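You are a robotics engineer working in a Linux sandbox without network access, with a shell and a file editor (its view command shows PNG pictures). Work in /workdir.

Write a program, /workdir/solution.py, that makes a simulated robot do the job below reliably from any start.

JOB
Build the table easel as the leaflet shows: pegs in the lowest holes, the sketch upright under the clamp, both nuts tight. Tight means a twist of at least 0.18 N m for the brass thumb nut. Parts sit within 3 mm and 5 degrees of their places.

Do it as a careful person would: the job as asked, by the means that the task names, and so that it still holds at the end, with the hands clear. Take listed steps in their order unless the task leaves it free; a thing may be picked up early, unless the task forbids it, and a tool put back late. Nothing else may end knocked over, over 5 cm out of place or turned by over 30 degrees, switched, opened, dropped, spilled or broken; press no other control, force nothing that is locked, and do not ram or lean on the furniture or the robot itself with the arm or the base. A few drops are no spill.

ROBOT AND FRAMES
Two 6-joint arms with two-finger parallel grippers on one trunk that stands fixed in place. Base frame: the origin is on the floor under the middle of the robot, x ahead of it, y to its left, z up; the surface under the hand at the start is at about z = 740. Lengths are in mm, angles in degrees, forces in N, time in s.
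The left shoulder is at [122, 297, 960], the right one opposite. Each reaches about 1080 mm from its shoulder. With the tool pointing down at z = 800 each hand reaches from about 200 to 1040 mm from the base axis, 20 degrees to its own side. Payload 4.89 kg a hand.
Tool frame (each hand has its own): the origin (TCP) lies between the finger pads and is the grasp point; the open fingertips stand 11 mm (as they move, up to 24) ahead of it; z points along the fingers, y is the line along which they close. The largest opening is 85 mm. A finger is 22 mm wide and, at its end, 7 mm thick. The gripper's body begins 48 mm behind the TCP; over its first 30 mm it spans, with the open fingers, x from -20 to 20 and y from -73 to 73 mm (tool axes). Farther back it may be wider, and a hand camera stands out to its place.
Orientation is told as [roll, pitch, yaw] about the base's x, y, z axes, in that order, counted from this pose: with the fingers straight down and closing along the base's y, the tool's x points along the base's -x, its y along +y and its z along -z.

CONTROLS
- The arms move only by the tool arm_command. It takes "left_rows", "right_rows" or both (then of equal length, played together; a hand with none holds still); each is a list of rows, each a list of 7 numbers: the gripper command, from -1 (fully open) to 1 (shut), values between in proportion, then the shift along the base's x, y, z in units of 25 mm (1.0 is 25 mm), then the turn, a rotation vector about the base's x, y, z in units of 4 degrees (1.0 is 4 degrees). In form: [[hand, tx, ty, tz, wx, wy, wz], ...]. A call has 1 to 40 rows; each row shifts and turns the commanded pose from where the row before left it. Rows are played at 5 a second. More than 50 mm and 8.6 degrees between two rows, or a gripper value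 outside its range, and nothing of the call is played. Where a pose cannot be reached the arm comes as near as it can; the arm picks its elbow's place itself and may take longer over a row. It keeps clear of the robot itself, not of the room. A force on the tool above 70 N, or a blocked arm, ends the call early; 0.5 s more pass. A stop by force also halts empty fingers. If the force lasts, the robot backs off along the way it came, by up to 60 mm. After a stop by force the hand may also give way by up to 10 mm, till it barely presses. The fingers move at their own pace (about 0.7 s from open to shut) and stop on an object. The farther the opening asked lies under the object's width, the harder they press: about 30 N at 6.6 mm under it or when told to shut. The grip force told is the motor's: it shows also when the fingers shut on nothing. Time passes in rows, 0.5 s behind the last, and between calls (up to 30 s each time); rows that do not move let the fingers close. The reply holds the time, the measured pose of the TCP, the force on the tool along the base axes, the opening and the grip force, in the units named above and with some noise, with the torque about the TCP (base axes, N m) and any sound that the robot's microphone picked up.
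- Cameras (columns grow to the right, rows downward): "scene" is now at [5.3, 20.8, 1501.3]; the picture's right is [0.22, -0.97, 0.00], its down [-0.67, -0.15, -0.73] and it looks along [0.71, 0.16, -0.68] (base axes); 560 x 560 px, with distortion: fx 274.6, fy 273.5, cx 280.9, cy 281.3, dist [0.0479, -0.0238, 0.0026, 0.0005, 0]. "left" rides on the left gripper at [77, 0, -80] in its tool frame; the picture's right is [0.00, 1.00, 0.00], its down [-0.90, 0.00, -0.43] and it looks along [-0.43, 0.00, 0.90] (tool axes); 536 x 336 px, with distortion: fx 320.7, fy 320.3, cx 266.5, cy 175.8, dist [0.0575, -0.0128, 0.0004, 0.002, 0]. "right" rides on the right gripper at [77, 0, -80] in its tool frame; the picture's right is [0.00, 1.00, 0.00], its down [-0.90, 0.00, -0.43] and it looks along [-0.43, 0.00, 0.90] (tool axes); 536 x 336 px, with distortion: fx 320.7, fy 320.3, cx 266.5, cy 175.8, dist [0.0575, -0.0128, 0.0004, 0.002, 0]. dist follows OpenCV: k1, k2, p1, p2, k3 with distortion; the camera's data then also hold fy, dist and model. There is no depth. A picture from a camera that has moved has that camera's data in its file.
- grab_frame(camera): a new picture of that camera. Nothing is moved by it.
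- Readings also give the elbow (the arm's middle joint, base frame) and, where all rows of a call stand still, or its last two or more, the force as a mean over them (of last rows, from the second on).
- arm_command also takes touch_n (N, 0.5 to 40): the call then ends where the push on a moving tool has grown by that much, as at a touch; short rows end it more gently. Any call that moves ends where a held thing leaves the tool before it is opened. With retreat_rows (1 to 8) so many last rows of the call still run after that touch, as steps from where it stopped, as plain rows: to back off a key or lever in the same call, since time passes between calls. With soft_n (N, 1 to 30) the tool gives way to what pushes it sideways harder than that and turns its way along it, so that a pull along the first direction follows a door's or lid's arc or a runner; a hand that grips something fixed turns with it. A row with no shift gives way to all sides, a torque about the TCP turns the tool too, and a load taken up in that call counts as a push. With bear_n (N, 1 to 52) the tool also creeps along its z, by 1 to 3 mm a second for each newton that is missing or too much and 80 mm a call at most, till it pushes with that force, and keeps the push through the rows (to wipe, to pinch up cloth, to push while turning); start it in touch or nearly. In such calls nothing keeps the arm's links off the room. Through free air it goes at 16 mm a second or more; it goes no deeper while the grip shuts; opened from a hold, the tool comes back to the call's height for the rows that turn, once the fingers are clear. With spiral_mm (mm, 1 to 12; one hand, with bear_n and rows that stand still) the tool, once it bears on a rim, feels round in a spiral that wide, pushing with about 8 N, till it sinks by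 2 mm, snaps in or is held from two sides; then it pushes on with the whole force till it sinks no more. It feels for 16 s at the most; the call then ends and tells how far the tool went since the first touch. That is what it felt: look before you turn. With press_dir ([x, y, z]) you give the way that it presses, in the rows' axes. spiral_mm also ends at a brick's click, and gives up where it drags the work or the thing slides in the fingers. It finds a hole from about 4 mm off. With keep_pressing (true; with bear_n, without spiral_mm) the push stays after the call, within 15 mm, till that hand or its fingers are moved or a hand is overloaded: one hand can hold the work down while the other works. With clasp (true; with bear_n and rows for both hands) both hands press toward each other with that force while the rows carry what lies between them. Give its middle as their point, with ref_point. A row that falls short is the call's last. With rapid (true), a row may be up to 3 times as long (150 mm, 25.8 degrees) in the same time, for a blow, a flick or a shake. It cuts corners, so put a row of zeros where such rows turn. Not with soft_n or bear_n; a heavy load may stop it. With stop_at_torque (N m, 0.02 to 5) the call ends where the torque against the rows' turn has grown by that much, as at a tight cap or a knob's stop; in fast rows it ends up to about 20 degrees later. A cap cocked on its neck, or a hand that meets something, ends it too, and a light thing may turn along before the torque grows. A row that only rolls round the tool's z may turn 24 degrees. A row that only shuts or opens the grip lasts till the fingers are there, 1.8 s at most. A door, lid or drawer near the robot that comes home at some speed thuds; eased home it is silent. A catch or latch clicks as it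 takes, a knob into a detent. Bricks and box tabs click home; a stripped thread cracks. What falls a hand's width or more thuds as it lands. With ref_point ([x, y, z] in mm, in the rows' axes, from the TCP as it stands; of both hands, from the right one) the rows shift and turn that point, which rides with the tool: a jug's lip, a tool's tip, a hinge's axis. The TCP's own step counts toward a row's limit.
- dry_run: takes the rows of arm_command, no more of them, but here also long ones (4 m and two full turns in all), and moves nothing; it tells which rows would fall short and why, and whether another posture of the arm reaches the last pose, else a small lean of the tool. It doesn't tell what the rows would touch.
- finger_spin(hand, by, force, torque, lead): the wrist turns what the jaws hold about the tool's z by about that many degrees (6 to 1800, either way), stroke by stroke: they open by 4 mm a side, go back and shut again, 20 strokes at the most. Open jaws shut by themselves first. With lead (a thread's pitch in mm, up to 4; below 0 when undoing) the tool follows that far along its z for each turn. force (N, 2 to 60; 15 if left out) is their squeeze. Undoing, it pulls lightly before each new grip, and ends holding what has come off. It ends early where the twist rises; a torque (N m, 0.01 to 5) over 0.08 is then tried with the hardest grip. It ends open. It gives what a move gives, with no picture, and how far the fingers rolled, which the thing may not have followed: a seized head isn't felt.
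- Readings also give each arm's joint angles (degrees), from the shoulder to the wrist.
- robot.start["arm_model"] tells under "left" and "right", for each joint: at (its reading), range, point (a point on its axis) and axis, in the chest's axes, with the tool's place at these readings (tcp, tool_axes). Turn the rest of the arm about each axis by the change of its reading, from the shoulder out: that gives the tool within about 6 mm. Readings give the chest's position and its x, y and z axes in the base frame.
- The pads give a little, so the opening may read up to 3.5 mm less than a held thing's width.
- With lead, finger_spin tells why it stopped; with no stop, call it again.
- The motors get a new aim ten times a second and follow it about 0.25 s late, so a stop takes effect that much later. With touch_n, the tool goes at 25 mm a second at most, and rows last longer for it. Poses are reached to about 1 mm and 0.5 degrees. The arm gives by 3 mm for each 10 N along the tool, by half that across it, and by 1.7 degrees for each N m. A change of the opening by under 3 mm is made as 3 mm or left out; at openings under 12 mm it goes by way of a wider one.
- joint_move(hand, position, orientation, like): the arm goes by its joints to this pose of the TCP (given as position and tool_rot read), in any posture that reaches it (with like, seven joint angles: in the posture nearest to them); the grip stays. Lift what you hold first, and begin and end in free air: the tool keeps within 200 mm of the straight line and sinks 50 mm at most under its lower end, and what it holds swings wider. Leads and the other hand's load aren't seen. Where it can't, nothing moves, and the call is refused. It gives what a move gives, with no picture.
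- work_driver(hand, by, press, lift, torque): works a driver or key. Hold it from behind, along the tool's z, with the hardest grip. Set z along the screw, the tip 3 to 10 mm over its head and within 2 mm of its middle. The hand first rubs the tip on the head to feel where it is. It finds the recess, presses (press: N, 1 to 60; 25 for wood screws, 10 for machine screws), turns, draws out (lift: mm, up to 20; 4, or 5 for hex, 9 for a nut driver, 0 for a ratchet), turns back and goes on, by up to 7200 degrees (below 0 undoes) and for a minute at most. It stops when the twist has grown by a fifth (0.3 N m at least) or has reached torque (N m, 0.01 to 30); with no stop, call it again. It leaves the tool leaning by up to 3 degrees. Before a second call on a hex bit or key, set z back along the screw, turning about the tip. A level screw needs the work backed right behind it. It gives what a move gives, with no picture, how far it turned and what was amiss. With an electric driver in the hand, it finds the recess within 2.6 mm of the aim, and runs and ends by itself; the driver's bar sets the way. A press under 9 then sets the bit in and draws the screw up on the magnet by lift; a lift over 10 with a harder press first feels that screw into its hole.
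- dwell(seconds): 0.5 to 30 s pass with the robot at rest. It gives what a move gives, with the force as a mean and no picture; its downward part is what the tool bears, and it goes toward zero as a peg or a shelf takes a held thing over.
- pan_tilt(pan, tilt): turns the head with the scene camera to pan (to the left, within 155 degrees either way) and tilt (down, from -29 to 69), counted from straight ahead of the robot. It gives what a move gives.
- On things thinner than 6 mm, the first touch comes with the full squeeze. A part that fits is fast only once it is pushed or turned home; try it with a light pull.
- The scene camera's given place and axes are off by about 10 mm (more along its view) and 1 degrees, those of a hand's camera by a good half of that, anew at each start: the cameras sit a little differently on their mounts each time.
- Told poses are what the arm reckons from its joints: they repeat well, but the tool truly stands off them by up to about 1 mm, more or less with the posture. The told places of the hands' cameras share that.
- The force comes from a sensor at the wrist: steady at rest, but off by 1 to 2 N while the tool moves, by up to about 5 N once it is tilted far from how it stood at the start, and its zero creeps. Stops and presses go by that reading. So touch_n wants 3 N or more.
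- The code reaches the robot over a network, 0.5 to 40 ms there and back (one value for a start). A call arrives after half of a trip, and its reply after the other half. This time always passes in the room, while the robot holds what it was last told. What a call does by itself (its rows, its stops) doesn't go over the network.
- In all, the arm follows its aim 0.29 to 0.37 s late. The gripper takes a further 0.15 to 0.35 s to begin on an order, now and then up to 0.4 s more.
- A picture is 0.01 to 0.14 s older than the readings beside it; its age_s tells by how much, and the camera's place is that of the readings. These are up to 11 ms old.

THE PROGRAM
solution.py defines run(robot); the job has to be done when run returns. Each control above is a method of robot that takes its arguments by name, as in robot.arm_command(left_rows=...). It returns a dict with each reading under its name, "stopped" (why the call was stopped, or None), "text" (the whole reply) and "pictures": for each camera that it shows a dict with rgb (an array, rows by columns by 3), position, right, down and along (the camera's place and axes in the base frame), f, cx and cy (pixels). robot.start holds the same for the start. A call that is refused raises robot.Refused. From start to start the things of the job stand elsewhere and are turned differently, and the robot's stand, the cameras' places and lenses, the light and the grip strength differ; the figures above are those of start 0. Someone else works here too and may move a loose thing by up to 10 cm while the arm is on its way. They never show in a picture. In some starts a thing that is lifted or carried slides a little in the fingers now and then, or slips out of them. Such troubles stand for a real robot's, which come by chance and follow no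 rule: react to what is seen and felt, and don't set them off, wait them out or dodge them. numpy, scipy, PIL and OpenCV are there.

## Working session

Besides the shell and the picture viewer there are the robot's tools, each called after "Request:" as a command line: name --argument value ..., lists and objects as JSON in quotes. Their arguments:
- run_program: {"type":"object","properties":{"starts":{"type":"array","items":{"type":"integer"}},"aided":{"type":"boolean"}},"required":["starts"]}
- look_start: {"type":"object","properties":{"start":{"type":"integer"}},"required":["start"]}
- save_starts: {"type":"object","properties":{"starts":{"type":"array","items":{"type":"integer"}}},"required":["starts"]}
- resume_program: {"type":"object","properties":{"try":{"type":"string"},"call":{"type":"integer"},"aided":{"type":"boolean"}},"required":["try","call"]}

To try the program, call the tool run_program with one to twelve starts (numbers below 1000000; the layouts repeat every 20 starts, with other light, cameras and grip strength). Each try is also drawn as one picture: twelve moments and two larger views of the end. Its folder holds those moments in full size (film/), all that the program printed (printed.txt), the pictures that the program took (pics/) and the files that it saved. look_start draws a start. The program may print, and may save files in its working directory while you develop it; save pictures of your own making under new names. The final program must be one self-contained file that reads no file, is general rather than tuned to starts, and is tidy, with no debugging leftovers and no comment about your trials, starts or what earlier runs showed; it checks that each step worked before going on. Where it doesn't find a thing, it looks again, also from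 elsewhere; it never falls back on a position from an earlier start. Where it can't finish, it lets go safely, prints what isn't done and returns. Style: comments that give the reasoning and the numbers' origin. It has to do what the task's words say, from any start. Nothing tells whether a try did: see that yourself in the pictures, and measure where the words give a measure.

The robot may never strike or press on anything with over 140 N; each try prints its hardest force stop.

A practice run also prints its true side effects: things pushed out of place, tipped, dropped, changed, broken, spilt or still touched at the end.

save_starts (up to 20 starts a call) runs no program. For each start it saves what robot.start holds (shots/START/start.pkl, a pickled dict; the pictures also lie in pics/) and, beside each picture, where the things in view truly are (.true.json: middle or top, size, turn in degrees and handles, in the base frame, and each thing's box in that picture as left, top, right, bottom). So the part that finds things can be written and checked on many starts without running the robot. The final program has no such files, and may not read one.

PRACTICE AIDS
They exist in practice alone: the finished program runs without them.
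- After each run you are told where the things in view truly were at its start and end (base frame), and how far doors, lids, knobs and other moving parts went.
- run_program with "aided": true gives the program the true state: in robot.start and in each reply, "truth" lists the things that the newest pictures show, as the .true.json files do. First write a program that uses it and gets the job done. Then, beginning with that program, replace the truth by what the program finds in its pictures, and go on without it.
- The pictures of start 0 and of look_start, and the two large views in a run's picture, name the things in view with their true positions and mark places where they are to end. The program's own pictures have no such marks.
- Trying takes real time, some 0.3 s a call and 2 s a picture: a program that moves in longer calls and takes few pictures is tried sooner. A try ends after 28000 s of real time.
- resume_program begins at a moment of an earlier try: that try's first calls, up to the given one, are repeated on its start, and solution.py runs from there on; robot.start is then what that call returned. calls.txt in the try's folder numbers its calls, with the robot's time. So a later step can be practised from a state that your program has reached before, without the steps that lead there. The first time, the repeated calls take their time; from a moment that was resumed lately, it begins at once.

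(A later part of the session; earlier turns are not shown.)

```bash
cd /workdir/runs; ls; cat 017_start39/printed.txt | cut -c1-220; tail -8 017_start39/calls.txt
```

```text
002_start14
003_start14
004_start34
005_start34
006_start34
007_start34
008_start34
009_start34
010_start34
011_start34
012_start34
013_start34
014_start0
014_start1
014_start2
014_start3
014_start4
014_start5
014_start6
014_start7
014_start8
014_start9
015_start10
015_start11
015_start12
015_start13
015_start14
015_start15
015_start16
015_start17
015_start18
015_start19
016_start39
017_start39
 340.0 take ledge left merit 0.0 cost 0.0 opening 72
 349.5 sight ledge [ 1.06 -1.5   1.24 -0.   -0.   -0.14] 0.97
 354.4   shut [ 0.25  0.23  0.16  0.15 -0.1  -0.04] 49.90 23.60 [-2.2   3.99 -1.5 ]
 361.4   in hand [-0.3  -0.1   0.31  0.03 -0.1   0.01] 0.95
 361.4   easel [ 1.4   1.42 -0.94 -0.   -0.   -0.03] 0.58
 361.4   mate [ 0.01  0.18  0.03  0.06  0.08 -0.  ] 0.78 top [ 0.31 -0.06  0.03]
 361.4   mate [-0.39  1.58 -0.11  0.34  0.36  0.06] 0.72 top [ 0.98  0.27 -0.12]
 367.9      [ -0.35  -0.23 184.32   0.32  -0.02  -0.07] [0. 0. 0.] [0. 0. 0.] 49.90 
 368.8      [ -0.09   0.37 181.16   0.38  -0.02   0.  ] [-0.14  0.49  0.19] [-0.05  0.   -0.05] 49.90 
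 369.7      [ -0.1   -0.19 179.13   0.38  -0.02   0.  ] [-0.    0.02 -0.1 ] [-0.01 -0.01  0.01] 49.90 
 370.6      [  0.81   0.11 176.55   0.32  -0.02  -0.07] [-0.62  0.56  0.71] [-0.06  0.02 -0.06] 49.90 
 372.1      [  0.53   0.09 160.9    0.32  -0.02  -0.07] [0.23 0.96 0.78] [-0.09  0.12 -0.1 ] 49.90 
 373.0      [  0.51   0.43 158.42   0.32  -0.02  -0.07] [-0.07  0.96  0.99] [-0.09  0.1  -0.09] 49.90 
 373.9      [  0.32   0.24 155.65   0.32  -0.02  -0.07] [0.01 0.01 0.51] [0.01 0.06 0.01] 49.90 
 374.8      [  0.3    0.55 153.36   0.32  -0.02  -0.07] [-0.95  0.19  1.26] [-0.03  0.05 -0.02] 49.90 
 376.3      [  0.07  -0.28 135.33   0.32  -0.02  -0.07] [-0.19  0.81  0.76] [-0.07  0.06 -0.05] 49.90 
 377.8      [  0.28  -0.   117.7    0.32  -0.02  -0.07] [-0.38  0.09  0.32] [-0.01 -0.01 -0.01] 49.90 
 379.3      [ 0.36  0.18 99.55  0.32 -0.02 -0.07] [-0.42  0.52  0.81] [-0.1   0.04 -0.09] 49.90 
 380.8      [ 0.43  0.15 81.46  0.32 -0.02 -0.07] [ 0.18 -0.36  0.75] [-0.08  0.06 -0.09] 49.90 
 382.3      [ 0.13 -0.39 63.58  0.32 -0.02 -0.07] [-0.5  -0.24  1.08] [-0.04  0.03 -0.03] 49.90 
 383.8      [ 0.1  -0.54 46.18  0.32 -0.02 -0.07] [-0.19 -1.    1.14] [-0.03  0.03 -0.04] 49.90 
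 385.3      [ 0.14 -1.04 28.12  0.25 -0.01 -0.15] [-0.73 -0.32  0.55] [-0.15 -0.11 -0.16] 49.90 
 386.8      [ 0.13 -1.16 10.23  0.18 -0.01 -0.22] [-0.18 -1.88  1.49] [-0.21 -0.02 -0.24] 49.90 
 388.1      [ 0.33 -1.39  1.08  0.05 -0.08  0.02] [-0.03 -2.28  1.32] [-0.08  0.03 -0.18] 49.90 
 389.0      [ 0.15 -1.53 -0.46 -0.06 -0.2  -0.05] [-0.35 -0.86  2.18] [-0.16 -0.17 -0.14] 49.90 
 389.9      [ 0.24 -1.61 -0.29  0.04 -0.68 -0.13] [ 0.22 -2.17  6.82] [-0.17 -0.26 -0.21] 49.90 
 394.0   easel [ 0.16 -3.64  0.71 -0.   -0.   -0.13] 0.81
 394.0   result [-0.39  1.77 -1.67 -0.02  0.17  0.11] 0.86
 394.0 == checkpoint 8
 394.0 take canvas right merit -1.3 cost 0.0 opening 38
 401.5 sight canvas [-0.26  0.48  0.05  0.   -0.   -0.38] 0.97
While fitting the canvas: the fingers met something on the way down to the canvas.
 404.4 TROUBLE ['', '']
218 390.8 s arm_command
219 392.5 s arm_command
220 394.0 s arm_command
221 394.0 s grab_frame
222 398.1 s arm_command
223 401.5 s arm_command
224 401.5 s grab_frame
225 404.4 s arm_command
```

```bash
cd /workdir/dev; python3 - <<'E'
s=open('p8_hands.py').read()
s=s.replace("""        off = untwist(inv(target) @ arm.pose)
        if np.linalg.norm(off[:3]) > 3.5:
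""","""        log("  down", untwist(inv(target) @ arm.pose), arm.force, arm.reply["stopped"], extra(arm))  #DEV
        if gap(target, arm.pose)[0] > 2: arm.line(target, 2, rest=2, touch_n=5); log("  down2", untwist(inv(target) @ arm.pose), arm.force, arm.reply["stopped"], extra(arm))  #DEV
        off = untwist(inv(target) @ arm.pose)
        if np.linalg.norm(off[:3]) > 3.5:
""")
open('p8_hands.py','w').write(s)
s=open('p9_job.py').read()
s=s.replace("""        thing.place, thing.pose = place, goal
""","""        thing.place = place
        for part in self.built():
            part.pose = self.base.pose @ part.place
""")
open('p9_job.py','w').write(s)
E
python3 build.py strict resume=017_start39:8
```

```text
resume at call [['220', '394.0', 's', 'arm_command'], ['221', '394.0', 's', 'grab_frame']] 394.0
1753 lines
```

Request:
resume_program --try "017_start39" --call 221

```text
start 39: the program ran to its end; ended at 406 s after 5 calls; force stops 0; side effects: none; picture: runs/018_start39/film.png
truly, at the start (base frame, mm): easel base middle [619.0, 77.0, 770.0], turned -84.0 degrees; canvas ledge middle [652.0, 422.0, 749.0], turned -89.0 degrees; sketched canvas middle [764.0, -170.0, 811.0], turned -86.0 degrees; canvas clamp middle [730.0, 357.0, 749.0], turned -86.0 degrees; top rail middle [791.0, 379.0, 746.0], turned -89.0 degrees; steel water cup middle [474.0, -3.0, 765.0], turned -31.0 degrees; easel upright middle [508.0, 367.0, 748.0], turned 3.0 degrees; ledge peg middle [800.0, 62.0, 764.0], turned -117.0 degrees; brass washer middle [546.0, -106.0, 769.0], turned -85.0 degrees; easel upright middle [575.0, 371.0, 748.0], turned -4.0 degrees; ledge peg middle [917.0, -122.0, 764.0], turned 40.0 degrees; brass washer middle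 [550.0, -161.0, 769.0], turned -85.0 degrees; brass thumb nut middle [552.0, -236.0, 767.0], turned -85.0 degrees; brass thumb nut middle [608.0, -232.0, 767.0], turned -85.0 degrees; small parts block middle [575.0, -174.0, 754.0], turned -85.0 degrees; canvas holder middle [764.0, -170.0, 755.0], turned -86.0 degrees
truly, at the end (base frame, mm): easel base middle [629.0, 79.0, 770.0], turned -83.0 degrees; canvas ledge middle [658.0, 83.0, 846.0], turned -83.0 degrees; sketched canvas middle [764.0, -170.0, 811.0], turned -86.0 degrees; canvas clamp middle [730.0, 357.0, 749.0], turned -86.0 degrees; top rail middle [791.0, 379.0, 746.0], turned -89.0 degrees; steel water cup middle [474.0, -3.0, 765.0], turned -31.0 degrees; easel upright middle [682.0, 25.0, 888.0], turned -83.0 degrees; ledge peg middle [655.0, 22.0, 831.0], turned -153.0 degrees; brass washer middle [546.0, -106.0, 769.0], turned -85.0 degrees; easel upright middle [669.0, 144.0, 888.0], turned -83.0 degrees; ledge peg middle [641.0, 140.0, 831.0], turned -93.0 degrees; brass thumb nut middle [552.0, -236.0, 767.0], turned -85.0 degrees; brass thumb nut middle [608.0, -232.0, 767.0], turned -85.0 degrees; canvas holder middle [764.0, -170.0, 755.0], turned -86.0 degrees; small parts block middle [575.0, -174.0, 754.0], turned -85.0 degrees
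 394.0 take canvas right merit -1.3 cost 0.0 opening 38
 401.4 sight canvas [ 0.14  0.49 -0.02  0.    0.   -0.37] 0.97
 404.4   down [ 3.28  1.48 -1.3  -0.1   0.1  -0.19] [0.6 0.7 0.8] None 
 405.6   down2 [ 3.18  1.47 -1.5  -0.1   0.1  -0.19] [0.4  0.62 0.61] None 
While fitting the canvas: the fingers met something on the way down to the canvas.
 405.6 TROUBLE ['', '']
```

```bash
cd /workdir/dev; python3 - <<'E'
s=open('p6_room.py').read()
old="""            raise Trouble("the %s arm stopped on its way: %s" % (arm.side, stopped))
"""
new=old+"""        # A stop or a press leaves the robot's own aim unknown by some mm. In free air the
        # pose shows it again, to the 1 mm and 0.5 degrees within which poses are reached.
        off, askew = gap(arm.aim, arm.pose)
        log("  arrived", off, askew)  #DEV
        if off > 1.2 or askew > 0.5:
            arm.aim = arm.pose
"""
assert old in s
open('p6_room.py','w').write(s.replace(old,new))
s=open('p8_hands.py').read()
s=''.join(l for l in s.splitlines(True) if 'down2' not in l)
open('p8_hands.py','w').write(s)
E
python3 build.py strict resume=017_start39:8
```

```text
resume at call [['220', '394.0', 's', 'arm_command'], ['221', '394.0', 's', 'grab_frame']] 394.0
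1758 lines
```

Request:
resume_program --try "017_start39" --call 221

```text
start 39: the program ran to its end; ended at 449 s after 30 calls; force stops 0; side effects: ez clamp is still touched; picture: runs/019_start39/film.png
truly, at the start (base frame, mm): easel base middle [619.0, 77.0, 770.0], turned -84.0 degrees; canvas ledge middle [652.0, 422.0, 749.0], turned -89.0 degrees; sketched canvas middle [764.0, -170.0, 811.0], turned -86.0 degrees; canvas clamp middle [730.0, 357.0, 749.0], turned -86.0 degrees; top rail middle [791.0, 379.0, 746.0], turned -89.0 degrees; steel water cup middle [474.0, -3.0, 765.0], turned -31.0 degrees; easel upright middle [508.0, 367.0, 748.0], turned 3.0 degrees; ledge peg middle [800.0, 62.0, 764.0], turned -117.0 degrees; brass washer middle [546.0, -106.0, 769.0], turned -85.0 degrees; easel upright middle [575.0, 371.0, 748.0], turned -4.0 degrees; ledge peg middle [917.0, -122.0, 764.0], turned 40.0 degrees; brass washer middle [550.0, -161.0, 769.0], turned -85.0 degrees; brass thumb nut middle [552.0, -236.0, 767.0], turned -85.0 degrees; brass thumb nut middle [608.0, -232.0, 767.0], turned -85.0 degrees; small parts block middle [575.0, -174.0, 754.0], turned -85.0 degrees; canvas holder middle [764.0, -170.0, 755.0], turned -86.0 degrees
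truly, at the end (base frame, mm): easel base middle [629.0, 79.0, 770.0], turned -83.0 degrees; canvas ledge middle [659.0, 83.0, 845.0], turned -83.0 degrees; sketched canvas middle [664.0, 80.0, 912.0], turned -83.0 degrees; canvas clamp middle [653.0, 80.0, 1061.0], turned -84.0 degrees; top rail middle [791.0, 379.0, 746.0], turned -89.0 degrees; steel water cup middle [474.0, -3.0, 765.0], turned -31.0 degrees; easel upright middle [682.0, 25.0, 888.0], turned -83.0 degrees; brass washer middle [546.0, -106.0, 769.0], turned -85.0 degrees; easel upright middle [669.0, 144.0, 888.0], turned -83.0 degrees; brass washer middle [550.0, -161.0, 769.0], turned -85.0 degrees; brass thumb nut middle [552.0, -236.0, 767.0], turned -85.0 degrees; brass thumb nut middle [608.0, -232.0, 767.0], turned -85.0 degrees; small parts block middle [575.0, -174.0, 754.0], turned -85.0 degrees; canvas holder middle [764.0, -170.0, 755.0], turned -86.0 degrees
 394.0 take canvas right merit -1.3 cost 0.0 opening 38
 398.0   arrived 1.39 0.14
 401.3   arrived 3.46 0.19
 401.3 sight canvas [-0.08  0.55  0.09  0.   -0.   -0.31] 0.97
 404.4   down [ 0.27 -0.57  0.11  0.1   0.1   0.16] [0.8 0.7 0.6] None 
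 406.3   shut [ 0.27 -0.57  0.11  0.1   0.1   0.16] 16.00 24.20 [0.28 0.67 0.71]
 413.5   arrived 1.29 0.35
 413.5   in hand [-0.01 -0.04  0.53 -0.01 -0.42 -0.09] 0.90
 413.5   easel [ 0.7   0.5   1.58 -0.    0.    0.48] 0.50
 413.5   mate [-0.21 -0.62 -0.    0.29 -0.1   0.01] 0.73 top [-0.28 -1.8   0.02]
 413.5   mate [ 0.16 -1.27 -0.71  0.35  0.05 -0.02] 0.50 top [ 1.32 -2.33 -0.85]
 419.6      [ 0.37  0.36  7.92  0.21  0.07 -0.25] [0. 0. 0.] [0. 0. 0.] 16.00 
 420.4      [ 0.08  0.22  4.78  0.12  0.17 -0.23] [-0.6  -0.25  1.18] [-0.03 -0.03 -0.  ] 16.00 
 421.4      [ 0.15  0.39  2.68  0.12  0.17 -0.23] [-0.73 -0.43  1.14] [-0.11 -0.06 -0.  ] 16.00 
 422.2      [ 0.55  0.17 -0.05  0.21  0.07 -0.25] [-0.9   0.64  1.04] [-0.11 -0.1  -0.01] 16.00 
 423.1      [ 0.07  0.3  -1.92  0.12  0.28 -0.31] [ 0.33 -0.32  2.58] [-0.11  0.09  0.02] 16.00 
 424.0      [-0.05 -0.13 -2.44  0.22  0.48 -0.27] [ 0.52 -0.6   7.31] [-0.01  0.18 -0.01] 16.00 
 428.1   easel [-1.55  0.35  0.46 -0.    0.   -0.47] 0.60
 428.1   result [ 0.01  0.92  3.08 -0.49 -0.07 -1.43] 0.39
 428.1 == checkpoint 9
 428.1 take clamp left merit 0.0 cost 0.0 opening 72
 433.6   arrived 0.20 0.22
 436.9   arrived 1.38 0.37
 436.9 sight clamp [ 0.4   0.25  0.29 -0.    0.   -0.13] 0.98
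 439.9   down [ 0.17  0.37 -0.45 -0.3  -0.3  -0.05] [-0.9  1.2  0.5] None 
 441.8   shut [ 0.17  0.37 -0.45 -0.3  -0.3  -0.05] 49.90 23.90 [-0.92  1.23  0.49]
 448.5   arrived 0.97 0.17
 448.5   in hand [ 0.13  0.03  0.41 -0.   -0.15  0.05] 0.95
 448.5   easel [ 5.48  6.34  0.19 -0.    0.    4.44] 0.35
While fitting the clamp: the easel is not where it was.
 448.5 TROUBLE ['', '']
```

```bash
cd /workdir/runs/019_start39; ls *.jpg; cd /workdir/dev; cat mont.py; python3 -c "
from mont import mont
import glob
mont(sorted(glob.glob('/workdir/runs/019_start39/s*.jpg'))[1:],'/workdir/m0.png',2,0.8)"
```

```text
s001_sight_canvas.jpg
s002_line_canvas.jpg
s003_done_canvas.jpg
s004_sight_clamp.jpg
s005_lost.jpg
import sys,cv2,numpy as np
def mont(files,out,cols=3,scale=1.0,flip=True,crop=None,gain=1.0):
    ims=[]
    for f in files:
        im=cv2.imread(f) if isinstance(f,str) else f
        if flip: im=im[::-1,::-1]
        if crop: im=im[crop[1]:crop[3],crop[0]:crop[2]]
        im=cv2.resize(np.ascontiguousarray(im),None,fx=scale,fy=scale,interpolation=cv2.INTER_CUBIC if scale>=1 else cv2.INTER_AREA)
        im=np.clip(im*gain,0,255).astype(np.uint8)
        if isinstance(f,str): cv2.putText(im,f.split('/')[-1][:-4],(4,14),0,.5,(0,255,255),1)
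        ims.append(im)
    H=max(i.shape[0] for i in ims);W=max(i.shape[1] for i in ims)
    ims=[cv2.copyMakeBorder(i,0,H-i.shape[0],0,W-i.shape[1],0) for i in ims]
    while len(ims)%cols: ims.append(np.zeros_like(ims[0]))
    cv2.imwrite(out,np.vstack([np.hstack(ims[i:i+cols]) for i in range(0,len(ims),cols)]))
```

View /workdir/m0.png

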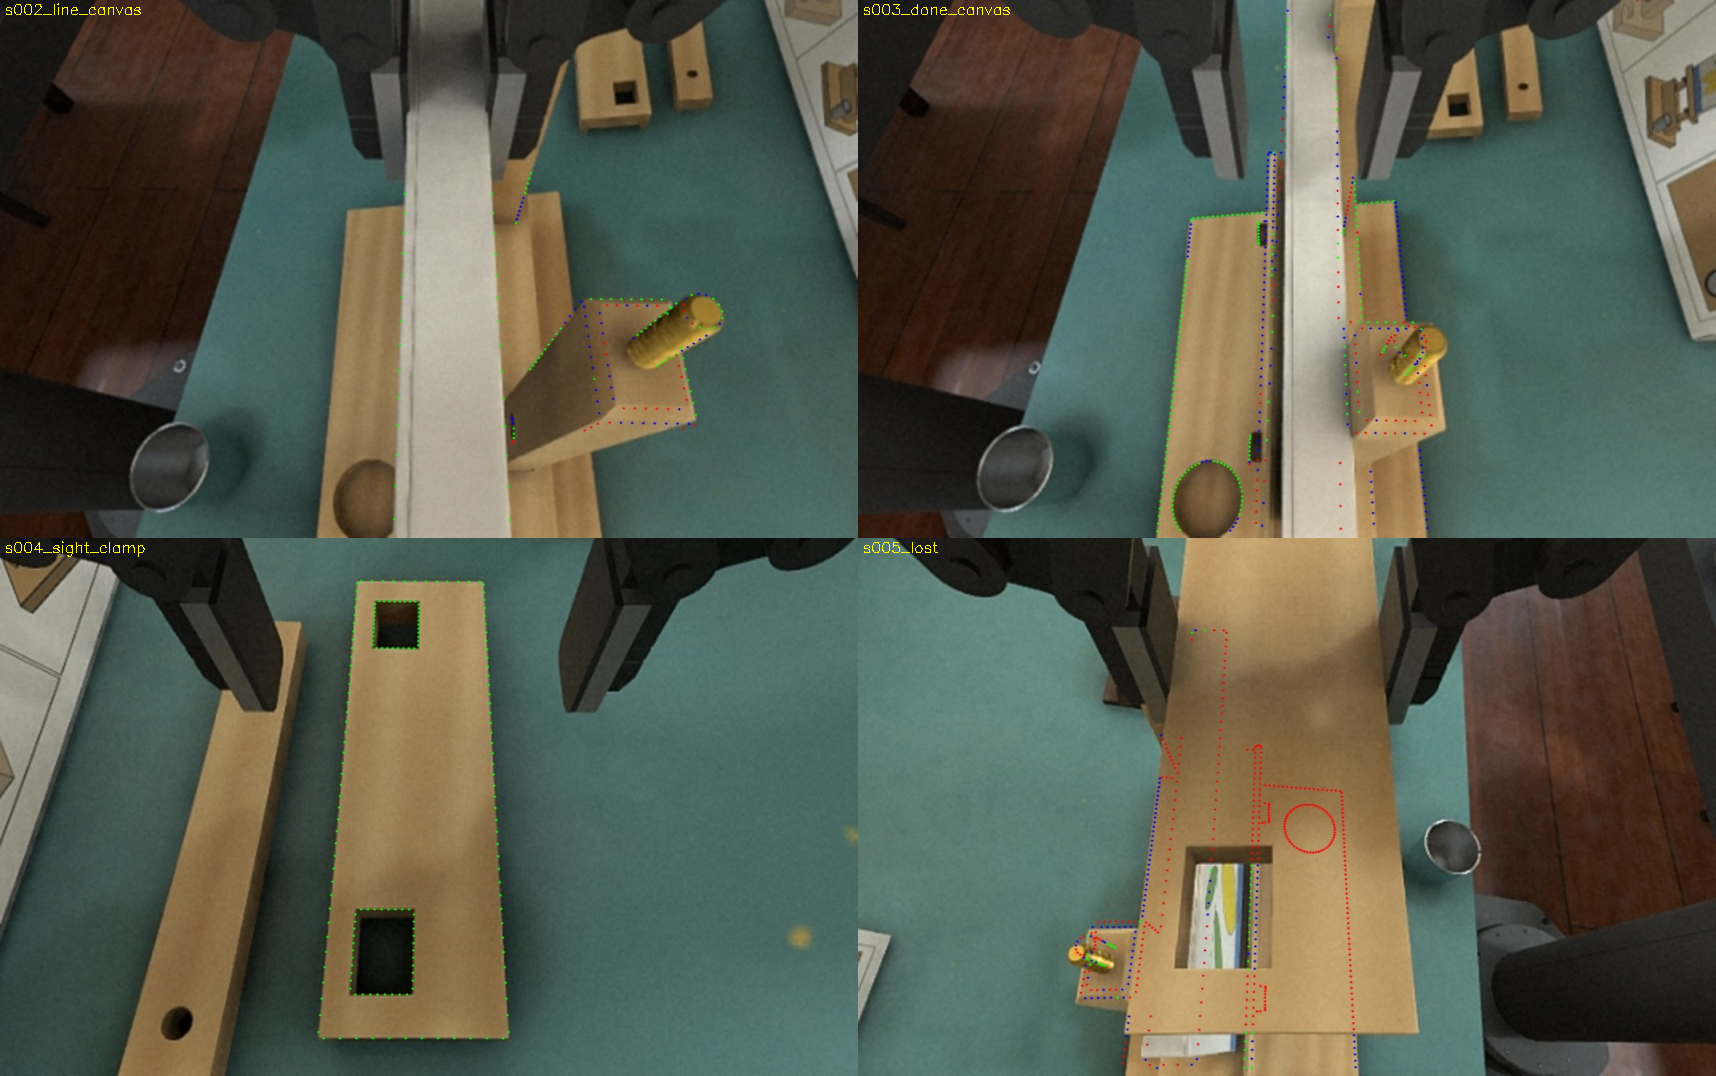

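```bash
cd /workdir/runs/019_start39; ls pics | head -30; cd /workdir/dev; python3 -c "
import cv2,glob,numpy as np
fs=sorted(glob.glob('/workdir/runs/019_start39/pics/*_right.png'))
print(fs)
"
```

```text
259_left.json
259_left.png
262_right.json
262_right.png
267_right.json
267_right.png
282_right.json
282_right.png
285_left.json
285_left.png
291_left.json
291_left.png
['/workdir/runs/019_start39/pics/262_right.png', '/workdir/runs/019_start39/pics/267_right.png', '/workdir/runs/019_start39/pics/282_right.png']
```

```bash
cd /workdir/dev; python3 -c "
from mont import mont
import cv2,numpy as np
p='/workdir/runs/019_start39/pics/'
a=cv2.imread(p+'267_right.png')[::-1,::-1][160:300,310:470]
b=cv2.imread(p+'282_right.png')[::-1,::-1][180:320,260:420]
mont([a,b],'/workdir/m0.png',2,5.5,flip=False,gain=1.2)"
```

```text
(no output)
```

View /workdir/m0.png

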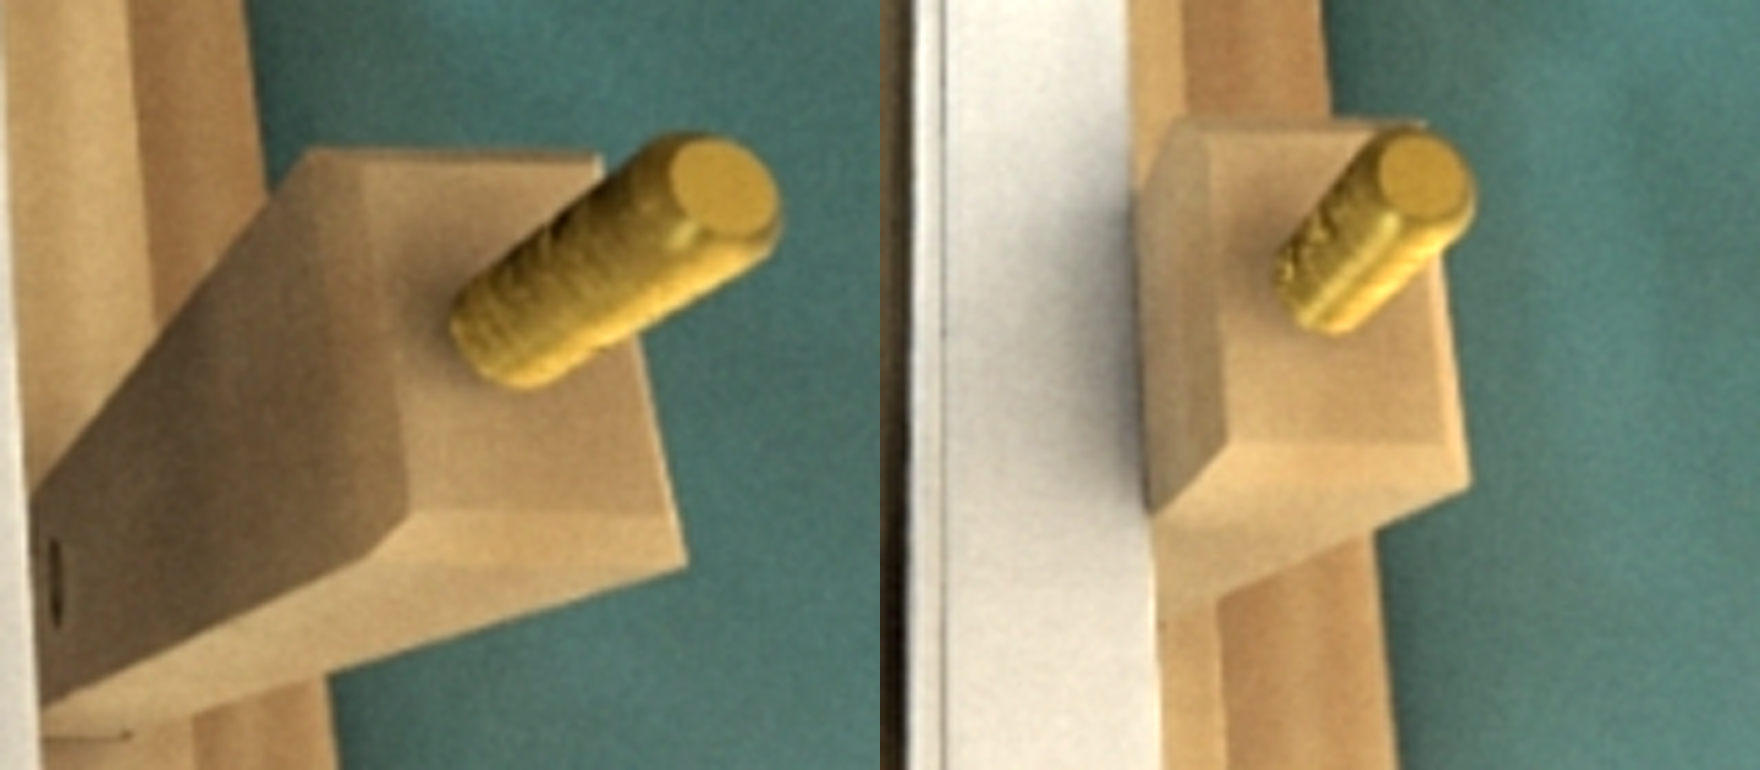

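```bash
cd /workdir/dev; cat offline.py; cat /workdir/runs/019_start39/pics/267_right.json; ls /workdir/runs/019_start39/
```

```text
import pickle,glob,sys,os
class FakeRobot:
    class Refused(Exception): pass
    def __init__(s,n=0): s.start=pickle.load(open(f'/workdir/shots/{n}/start.pkl','rb'))
def load(*extra):
    g={}
    src=''.join(open(p).read() for p in sorted(glob.glob('/workdir/dev/p[0-9]*_*.py')))
    for e in extra: src+='\n\n'+open('/workdir/dev/'+e).read()
    open('/tmp/all_%d.py'%os.getpid(),'w').write(src)
    exec(compile(src,'/tmp/all_%d.py'%os.getpid(),'exec'),g); return g
def views(g,s,W):
    out=[]
    for d in pickle.load(open(glob.glob(f'/workdir/runs/01[45]_start{s}/survey.pkl')[0],'rb')):
        a=W.arms[d['side']=='right']; a.pose,a.width=d['tool'],d['width']
        out.append(g['View'](dict(rgb=d['rgb'],f=d['f'][0],fy=d['f'][1],cx=d['c'][0],cy=d['c'][1],dist=d['dist']),a))
    return out
{"position": [685.1, 4.0, 1085.7], "right": [-0.9779, -0.1119, 0.1766], "down": [-0.028, 0.9073, 0.4197], "along": [-0.2072, 0.4055, -0.8904], "f": 320.7, "cx": 266.5, "cy": 175.8, "fy": 320.3, "dist": [0.0575, -0.0128, 0.0004, 0.002, 0], "model": "radial", "age_s": 0.019}calls.txt
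film
film.png
pics
printed.txt
s001_sight_canvas.jpg
s002_line_canvas.jpg
s003_done_canvas.jpg
s004_sight_clamp.jpg
s005_lost.jpg
solution.py
state_09.pkl
```

```bash
cd /workdir/dev; cat > m5.py <<'E'
import json,pickle,cv2,numpy as np,offline
g=offline.load(); globals().update({k:v for k,v in g.items() if not k.startswith('__')})
W=Job(offline.FakeRobot(0)); st=pickle.load(open('/workdir/runs/019_start39/state_09.pkl','rb'))
for a,(m,te,o,aim) in zip(W.arms,st['arms']): a.mount,a.teal=m,te
def view(p,side,width):
    d=json.load(open(p+'.json')); d['rgb']=cv2.imread(p+'.png')[:,:,::-1]
    C=shift(*d['position']); C[:3,:3]=np.array([d['right'],d['down'],d['along']]).T
    a=W.arms[side]; a.pose=C@inv(CAMERA); a.width=width
    return View(d,a)
p='/workdir/runs/019_start39/pics/'
vs=[view(p+'267_right',1,16),view(p+'282_right',1,28)]
base=[p for k,p,pl in st['things'] if k=='base'][0]
up=base@SOCKETS@shift(0,0,-17.5)@rx(-.8)@shift(SPAN,0,-17.5)
def raypt(v,uv): return v.pose[:3,3],v.rays(np.array(uv,float))[0]
def tri(uvs):
    A=0;b=0
    for v,uv in zip(vs,uvs):
        o,d=raypt(v,uv); P=np.eye(3)-np.outer(d,d); A=A+P; b=b+P@o
    x=np.linalg.solve(A,b); return apply(inv(up),x),[np.round(v.project(x)[0]-uv,2) for v,uv in zip(vs,uvs)]
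def A(x,y): return (535-(310+(x+.5)/5.5-.5),335-(160+(y+.5)/5.5-.5))
def B(x,y): return (535-(260+(x-880+.5)/5.5-.5),335-(180+(y+.5)/5.5-.5))
np.set_printoptions(precision=2,suppress=True)
def onplane(v,uv,axis,val):
    o,d=raypt(v,uv); o=apply(inv(up),o); d=up[:3,:3].T@d; return o+d*(val-o[axis])/d[axis]
for n,a,b in [('tip',(724,186),(1419,177)),('top near front',(412,513),(1228,443)),('low near front',(368,558),(1150,516)),('low near back',(686,566),(1470,487)),('top far front',(360,166),(1210,132)),('low far front',(310,150),(1180,120)),('top near back',(668,508),(1443,441))]:
    print(n,*tri([A(*a),B(*b)]))
for v,F,pts in ((vs[0],A,[(724,186),(671,176),(777,200),(712,139),(738,232)]),(vs[1],B,[(1419,177),(1380,172),(1459,182),(1414,138),(1424,217)])):
    print([onplane(v,F(*q),2,257) for q in pts])
E
python3 m5.py
```

```text
tip [  0.43  -0.92 255.85] [array([-0.22, -0.7 ]), array([0.19, 0.61])]
top near front [  9.36  -6.92 232.96] [array([-0.11, -0.55]), array([0.1 , 0.49])]
low near front [ 13.89 -13.13 244.74] [array([-1.06, -3.65]), array([0.69, 3.14])]
low near back [ 11.11   7.43 229.72] [array([-0.14, -0.6 ]), array([0.12, 0.53])]
top far front [ -9.17  -6.6  231.98] [array([-0.03, -0.13]), array([0.05, 0.14])]
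low far front [-11.38  -7.86 228.05] [array([-0.21, -0.65]), array([0.2, 0.6])]
top near back [  9.2    4.85 234.41] [array([-0.24, -0.89]), array([0.19, 0.79])]
[array([  0.69,  -1.59, 257.  ]), array([  0.31,  -3.53, 257.  ]), array([  1.22,   0.3 , 257.  ]), array([ -1.27,  -1.61, 257.  ]), array([  2.55,  -1.48, 257.  ])]
[array([  0.93,  -1.22, 257.  ]), array([  0.71,  -3.01, 257.  ]), array([  1.14,   0.61, 257.  ]), array([ -0.96,  -1.24, 257.  ]), array([  2.82,  -1.21, 257.  ])]
```

```bash
cd /workdir/runs; grep -n "" 016_start39/printed.txt | sed -n '30,150p' | cut -c1-170
```

```text
30: 105.9   easel [ 0.4  -0.14 -0.5  -0.    0.   -0.13] 0.93
31: 105.9   mates [-0.02 -0.11 -0.04  0.19 -0.01 -0.01] 0.97
32: 107.5   in hand [ 0.06  0.01 -0.13  0.01  0.12 -0.  ] 0.87
33: 107.5   easel [ 0.08  0.39 -0.25 -0.   -0.   -0.07] 0.96
34: 107.5   mates [ 0.06  0.02  0.07  0.34  0.06 -0.08] 0.97
35: 112.8      [-0.17  0.86 36.76  0.24 -0.14  0.36] [0. 0. 0.] [0. 0. 0.] 22.10 
36: 114.3      [-0.27  0.46 34.49  0.24 -0.14  0.36] [ 0.07 -0.25 -0.4 ] [-0.03 -0.01  0.01] 22.10 
37: 115.8      [-0.21  0.44 31.65  0.24 -0.14  0.36] [ 0.19  0.07 -0.32] [-0.07 -0.    0.01] 22.10 
38: 117.3      [-0.19  0.38 29.22  0.34 -0.14  0.36] [0.2  1.01 0.11] [-0.03  0.05 -0.04] 22.10 
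39: 118.8      [-0.19  0.46 26.16  0.24 -0.14  0.36] [ 0.67 -0.63  0.19] [ 0.07  0.04 -0.05] 22.10 
40: 120.2      [-0.18  0.41 24.33  0.34 -0.16  0.27] [ 0.4   0.64 -0.02] [-0.03  0.03 -0.04] 22.10 
41: 121.8      [-0.11  0.44 21.18  0.34 -0.14  0.36] [ 1.43 -0.59  0.28] [ 0.14  0.1  -0.11] 22.10 
42: 123.2      [-0.23  0.56 18.82  0.24 -0.16  0.27] [ 1.15 -0.61  0.38] [-0.04  0.07 -0.09] 22.10 
43: 124.7      [-0.01  0.38 16.82  0.24 -0.14  0.36] [ 0.88 -0.42  0.24] [ 0.06  0.08 -0.09] 22.10 
44: 126.2      [-0.22  0.62 13.52  0.24 -0.16  0.27] [ 1.07 -0.08  0.25] [-0.02  0.08 -0.1 ] 22.10 
45: 127.7      [-0.11  0.18 11.16  0.24 -0.16  0.27] [1.04 0.79 0.28] [-0.09  0.09 -0.12] 22.10 
46: 129.2      [-0.14  0.23  9.43  0.04 -0.23 -0.13] [0.41 0.86 0.27] [ 0.07  0.03 -0.02] 22.10 
47: 130.7      [-0.14 -0.04  6.33  0.04 -0.15 -0.11] [2.32 0.43 0.17] [-0.07 -0.   -0.06] 22.10 
48: 132.2      [-0.02  0.03  3.67  0.14 -0.07 -0.08] [0.82 0.74 0.53] [-0.05 -0.01  0.02] 22.10 
49: 133.7      [-0.14 -0.25  1.59  0.14  0.01 -0.06] [0.27 0.81 0.93] [ 0.17 -0.01  0.04] 22.10 
50: 135.2      [-0.14 -0.26 -0.64 -0.16 -0.   -0.16] [ 0.91 -0.61  3.44] [ 0.04  0.05 -0.08] 22.10 
51: 136.7      [-0.24 -0.25 -0.64 -0.16 -0.   -0.16] [1.48 0.42 8.85] [ 0.11 -0.04 -0.01] 22.10 
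52: 138.2      [-0.18 -0.26 -0.63 -0.46  0.01 -0.06] [ 1.27  0.38 12.68] [-0.09 -0.09  0.02] 22.10 
53: 139.7      [-0.29 -0.88 -0.7  -0.76  0.03  0.03] [ 4.57  0.68 17.93] [-0.16 -0.07 -0.01] 22.10 
54: 144.2   easel [-0.13  0.26  0.23 -0.   -0.   -0.05] 0.98
55: 144.2   result [-0.02 -0.31 -0.49  0.44 -0.09 -0.  ] 0.92
56: 144.2 == checkpoint 4
57: 144.2 take upright left merit -6.4 cost 1.0 opening 44
58: 148.9 sight upright [ 0.47 -1.21  0.94 -0.    0.   -0.08] 0.89
59: 153.8   shut [ 0.51 -1.34  1.64 -0.15 -0.    0.18] 22.10 23.90 [-2.15  2.88  0.32]
60: 159.9   in hand [ 0.4  -0.1   0.06  0.22 -0.5  -0.24] 0.88
61: 159.9   easel [ 0.33  0.24 -0.73 -0.   -0.    0.2 ] 0.76
62: 159.9   mates [-0.1   0.4   0.51  0.28 -0.03 -0.09] 0.93
63: 161.5   in hand [-0.07  0.04 -0.02  0.04 -0.15 -0.05] 0.82
64: 161.5   easel [-0.48 -0.11 -0.06 -0.   -0.   -0.26] 0.79
65: 161.5   mates [-0.02 -0.28 -0.14  0.19 -0.11  0.05] 0.92
66: 166.8      [-0.63  0.04 37.48 -0.04 -0.03  0.04] [0. 0. 0.] [0. 0. 0.] 22.10 
67: 168.3      [-0.82 -0.09 34.56  0.06 -0.03  0.04] [-0.31  0.27  0.21] [-0.02 -0.01  0.01] 22.10 
68: 169.8      [-0.53  0.16 33.19  0.06 -0.1   0.12] [-0.83  1.69  3.12] [ 0.05 -0.06  0.06] 22.10 
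69: 171.3      [-0.42  0.2  29.73  0.16 -0.03  0.04] [0.15 1.47 0.6 ] [ 0.02  0.03 -0.01] 22.10 
70: 172.8      [-0.69 -0.02 27.64  0.06 -0.03  0.04] [-0.2   1.18  0.52] [ 0.03  0.02 -0.02] 22.10 
71: 174.3      [-0.66 -0.24 24.73  0.06 -0.03  0.04] [-0.03  1.07  0.03] [-0.02  0.03 -0.03] 22.10 
72: 175.8      [-0.63 -0.4  22.12  0.06 -0.03  0.04] [0.83 1.09 0.2 ] [ 0.05  0.11 -0.1 ] 22.10 
73: 177.3      [-0.79 -0.45 19.49  0.06 -0.03  0.04] [0.04 1.48 0.53] [ 0.02 -0.    0.  ] 22.10 
74: 178.8      [-0.69 -0.71 18.52 -0.04 -0.03  0.04] [0.03 1.6  2.91] [-0.01  0.    0.01] 22.10 
75: 180.3      [-0.55 -0.36 16.02 -0.34 -0.03  0.04] [0.23 1.04 3.89] [-0.15  0.02  0.02] 22.10 
76: 181.8      [-0.58 -0.1  12.52 -0.24 -0.03  0.04] [0.19 1.75 1.76] [-0.11 -0.02  0.03] 22.10 
77: 183.3      [-0.56 -0.07 11.6  -0.23 -0.01  0.14] [0.59 1.88 4.  ] [-0.15  0.04 -0.04] 22.10 
78: 184.8      [-0.66  0.23  7.48 -0.24 -0.03  0.04] [0.2  0.27 1.87] [-0.25  0.03 -0.05] 22.10 
79: 186.3      [-0.65  0.13  6.38 -0.24 -0.03  0.04] [0.47 1.38 3.86] [-0.09  0.07 -0.05] 22.10 
80: 187.8      [-0.79  0.54  3.26 -0.03 -0.01  0.14] [-0.    1.88  3.24] [-0.24  0.    0.03] 22.10 
81: 189.2      [-0.85  0.75  0.47 -0.03  0.05  0.06] [-0.12  0.83  2.98] [-0.31  0.05 -0.05] 22.10 
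82: 190.8      [-0.84  0.81  0.26 -0.03  0.05  0.06] [0.51 1.17 6.68] [-0.06  0.01  0.02] 22.10 
83: 192.2      [-0.79  0.84 -0.15 -0.43  0.14  0.09] [ 0.85  0.55 10.64] [-0.19  0.05 -0.02] 22.10 
84: 193.7      [-0.82  0.3  -0.24 -0.73  0.22  0.11] [ 1.5   2.16 16.24] [-0.23  0.07 -0.03] 22.10 
85: 198.2   easel [ 0.1   0.2   0.01 -0.   -0.    0.21] 0.86
86: 198.2   result [-0.36  0.16 -0.03  0.13  0.03  0.01] 0.93
87: 198.2 == checkpoint 5
88: 198.2 take peg left merit -1.0 cost 0.0 opening 35
89: 205.7 sight peg [ 1.22  1.17 -0.38 -0.    0.    0.  ] 0.79
90: 210.6   shut [ 1.43  2.32  1.37 -0.07  0.   -0.18] 14.10 23.40 [-1.65  1.27 -0.66]
91: 219.8   brace 19.15 [-114.72  -57.29   40.55] [-0.16 -0.3  -0.94]
92: 231.0   braced [1.3  0.3  6.74] [-4.18 -4.99 23.39] 
93: 231.0   in hand [-0.45  0.01 -0.36 -0.02 -0.    0.01] 0.61
94: 231.0   easel [ 0.16  0.85  0.05 -0.   -0.   -0.11] 0.86
95: 231.0   mates [ 0.15  0.42 -0.11 -0.12  0.07 -0.09] 0.93
96: 232.6   in hand [ 0.02  0.02 -0.03 -0.02 -0.    0.01] 0.63
97: 232.6   easel [ 0.02 -0.11 -0.04 -0.   -0.   -0.05] 0.82
98: 232.6   mates [ 0.44  0.96 -0.06 -0.18  0.11 -0.11] 0.96
99: 236.6      [ 0.16 -0.09 17.88  0.08 -0.07  0.16] [0. 0. 0.] [0. 0. 0.] 14.10 
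100: 239.0      [-0.01  0.07 15.18  0.12 -0.21  0.2 ] [0.28 0.5  0.19] [-0.05 -0.07  0.01] 14.10 
101: 240.5      [ 0.25  0.47 14.25  0.17 -0.13  0.11] [1.04 1.83 4.85] [-0.05 -0.02  0.01] 14.10 
102: 242.0      [ 0.24  0.56 11.11  0.08 -0.08  0.11] [0.64 1.07 4.75] [-0.08  0.08 -0.02] 14.10 
103: 243.5      [ 0.25  0.54 10.72 -0.05 -0.11  0.15] [0.72 1.3  8.65] [-0.13  0.02  0.01] 14.10 
104: 245.0      [ 0.51  0.19  7.76 -0.1  -0.2   0.13] [0.44 0.32 9.99] [-0.06 -0.    0.01] 14.10 
105: 246.5      [ 0.32  0.48  6.21  0.03 -0.16  0.15] [ 1.2   1.44 11.94] [-0.09  0.13 -0.03] 14.10 
106: 248.0      [ 0.29  0.55  3.74 -0.01 -0.24  0.18] [ 0.65  0.84 11.88] [-0.05 -0.01  0.02] 14.10 
107: 249.5      [ 0.67 -0.    0.92 -0.1  -0.19  0.18] [ 0.44  0.53 11.52] [-0.12  0.04  0.02] 14.10 
108: 251.0      [ 0.23  0.38 -0.25 -0.1  -0.19  0.18] [ 1.28  1.59 13.13] [-0.12  0.06  0.  ] 14.10 
109: 252.5      [ 0.19  1.12 -2.49 -0.1   0.02  0.05] [ 0.51  2.08 15.65] [-0.13  0.2  -0.06] 14.10 
110: 254.0      [-0.01  1.52 -4.42 -0.05  0.1   0.07] [-1.41  2.31 16.13] [-0.05  0.17 -0.04] 14.10 
111: 255.5      [-0.18  2.34 -7.33  0.    0.19  0.09] [-2.64  1.89 16.03] [ 0.03  0.19 -0.04] 14.10 
112: 268.1   easel [-1.33  4.52  0.78 -0.   -0.    1.89] 0.73
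113: 268.1   result [ 0.07 -0.04 -0.71 -0.32 -0.42  0.  ] 0.84
114: 268.1 == checkpoint 6
115: 268.1 take peg right merit -3.3 cost 0.0 opening 35
116: 278.4 sight peg [ 0.27  0.82 -0.25  0.   -0.    0.  ] 0.78
117: 283.3   shut [ 0.97 -0.59  0.09 -0.24  0.1  -0.09] 14.10 23.60 [-0.37 -0.4   0.44]
118: 294.7   brace 20.59 [116.21 -35.    40.55] [-0.05  0.34 -0.94]
119: 305.8   braced [-1.11 -0.45  5.25] [-4.93  4.36 23.68] 
120: 305.8   in hand [ 0.23  0.09 -0.49 -0.05  0.    0.02] 0.56
121: 305.8   easel [-0.86  1.23  0.41 -0.    0.    0.16] 0.80
122: 305.8   mates [-0.19  0.05  0.02  0.   -0.11 -0.  ] 0.92
123: 307.4   in hand [-0.14  0.05  0.04 -0.03 -0.01  0.01] 0.48
124: 307.4   easel [ 0.65 -0.48  0.58 -0.    0.   -0.07] 0.81
125: 307.4   mates [-0.41  0.05 -0.11  0.01 -0.18  0.06] 0.94
126: 311.5      [-0.42  0.2  17.77  0.03  0.37  0.21] [0. 0. 0.] [0. 0. 0.] 14.10 
127: 313.0      [-1.06  0.05 15.42  0.03  0.27  0.21] [ 0.16  0.08 -0.42] [-0.02  0.05  0.  ] 14.10 
128: 314.5      [-0.84 -0.12 14.3   0.12  0.37  0.25] [-0.24  0.87  2.48] [-0.06 -0.03 -0.  ] 14.10 
129: 316.0      [-0.95 -0.45 12.67 -0.07  0.27  0.23] [0.74 0.8  5.96] [-0.04  0.06 -0.  ] 14.10 
130: 317.4      [-0.54 -0.18 10.62  0.02  0.08  0.27] [ 1.12 -0.35  6.6 ] [ 0.04 -0.03  0.03] 14.10 
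131: 318.9      [-0.86 -0.7   9.5  -0.07 -0.02  0.29] [ 1.54  1.12 11.31] [ 0.11 -0.05  0.04] 14.10 
132: 320.4      [-1.03 -0.49  6.78 -0.16  0.07  0.19] [ 0.92  0.2  11.59] [-0.02 -0.09  0.  ] 14.10 
133: 321.9      [-1.23 -0.26  4.49 -0.16  0.07  0.19] [ 0.56  1.1  12.19] [-0.06 -0.07 -0.03] 14.10 
134: 323.4      [-1.35 -0.33  2.74 -0.07  0.07  0.23] [ 0.51  1.91 13.53] [ 0.07 -0.05  0.  ] 14.10 
135: 324.9      [-1.66 -0.21  0.44  0.02  0.08  0.27] [ 0.06  2.45 13.49] [ 0.01 -0.09 -0.01] 14.10 
136: 326.4      [-1.28  0.01 -2.57  0.02  0.08  0.27] [-0.27  1.21 14.04] [ 0.04 -0.08  0.  ] 14.10 
137: 327.9      [-1.34  0.1  -4.6   0.02  0.08  0.27] [ 0.48  2.45 13.92] [ 0.02 -0.04 -0.03] 14.10 
138: 329.4      [-1.64  0.63 -6.83  0.03  0.07  0.21] [ 0.38  0.77 13.68] [0.06 0.03 0.  ] 14.10 
139: 339.9   easel [ 0.96  4.76  0.3  -0.   -0.   -1.7 ] 0.76
140: 339.9   result [-0.16 -0.07 -0.57 -0.49 -0.05  0.  ] 0.80
141: 339.9 == checkpoint 7
142: 339.9 take ledge left merit 0.0 cost 0.0 opening 72
143: 349.6 sight ledge [ 0.86 -1.56  1.25 -0.   -0.   -0.1 ] 0.98
144: 354.5   shut [0.06 0.57 0.11 0.27 0.2  0.11] 49.90 23.50 [-2.09  4.   -1.2 ]
145: 361.4   in hand [ 0.14 -0.09 -0.13  0.1  -0.16 -0.07] 0.94
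146: 361.4   easel [ 1.87 -2.26  0.04  0.    0.   -0.06] 0.96
147: 361.4   mates [-0.  0.  0. -0. -0.  0.] 0.00
148: 363.1   in hand [-0.21 -0.05  0.2  -0.01  0.11  0.02] 0.93
149: 363.1   easel [-0.33 -0.35  0.04  0.    0.   -0.05] 0.97
150: 363.1   mates [-0. -0.  0.  0. -0.  0.] 0.00
```

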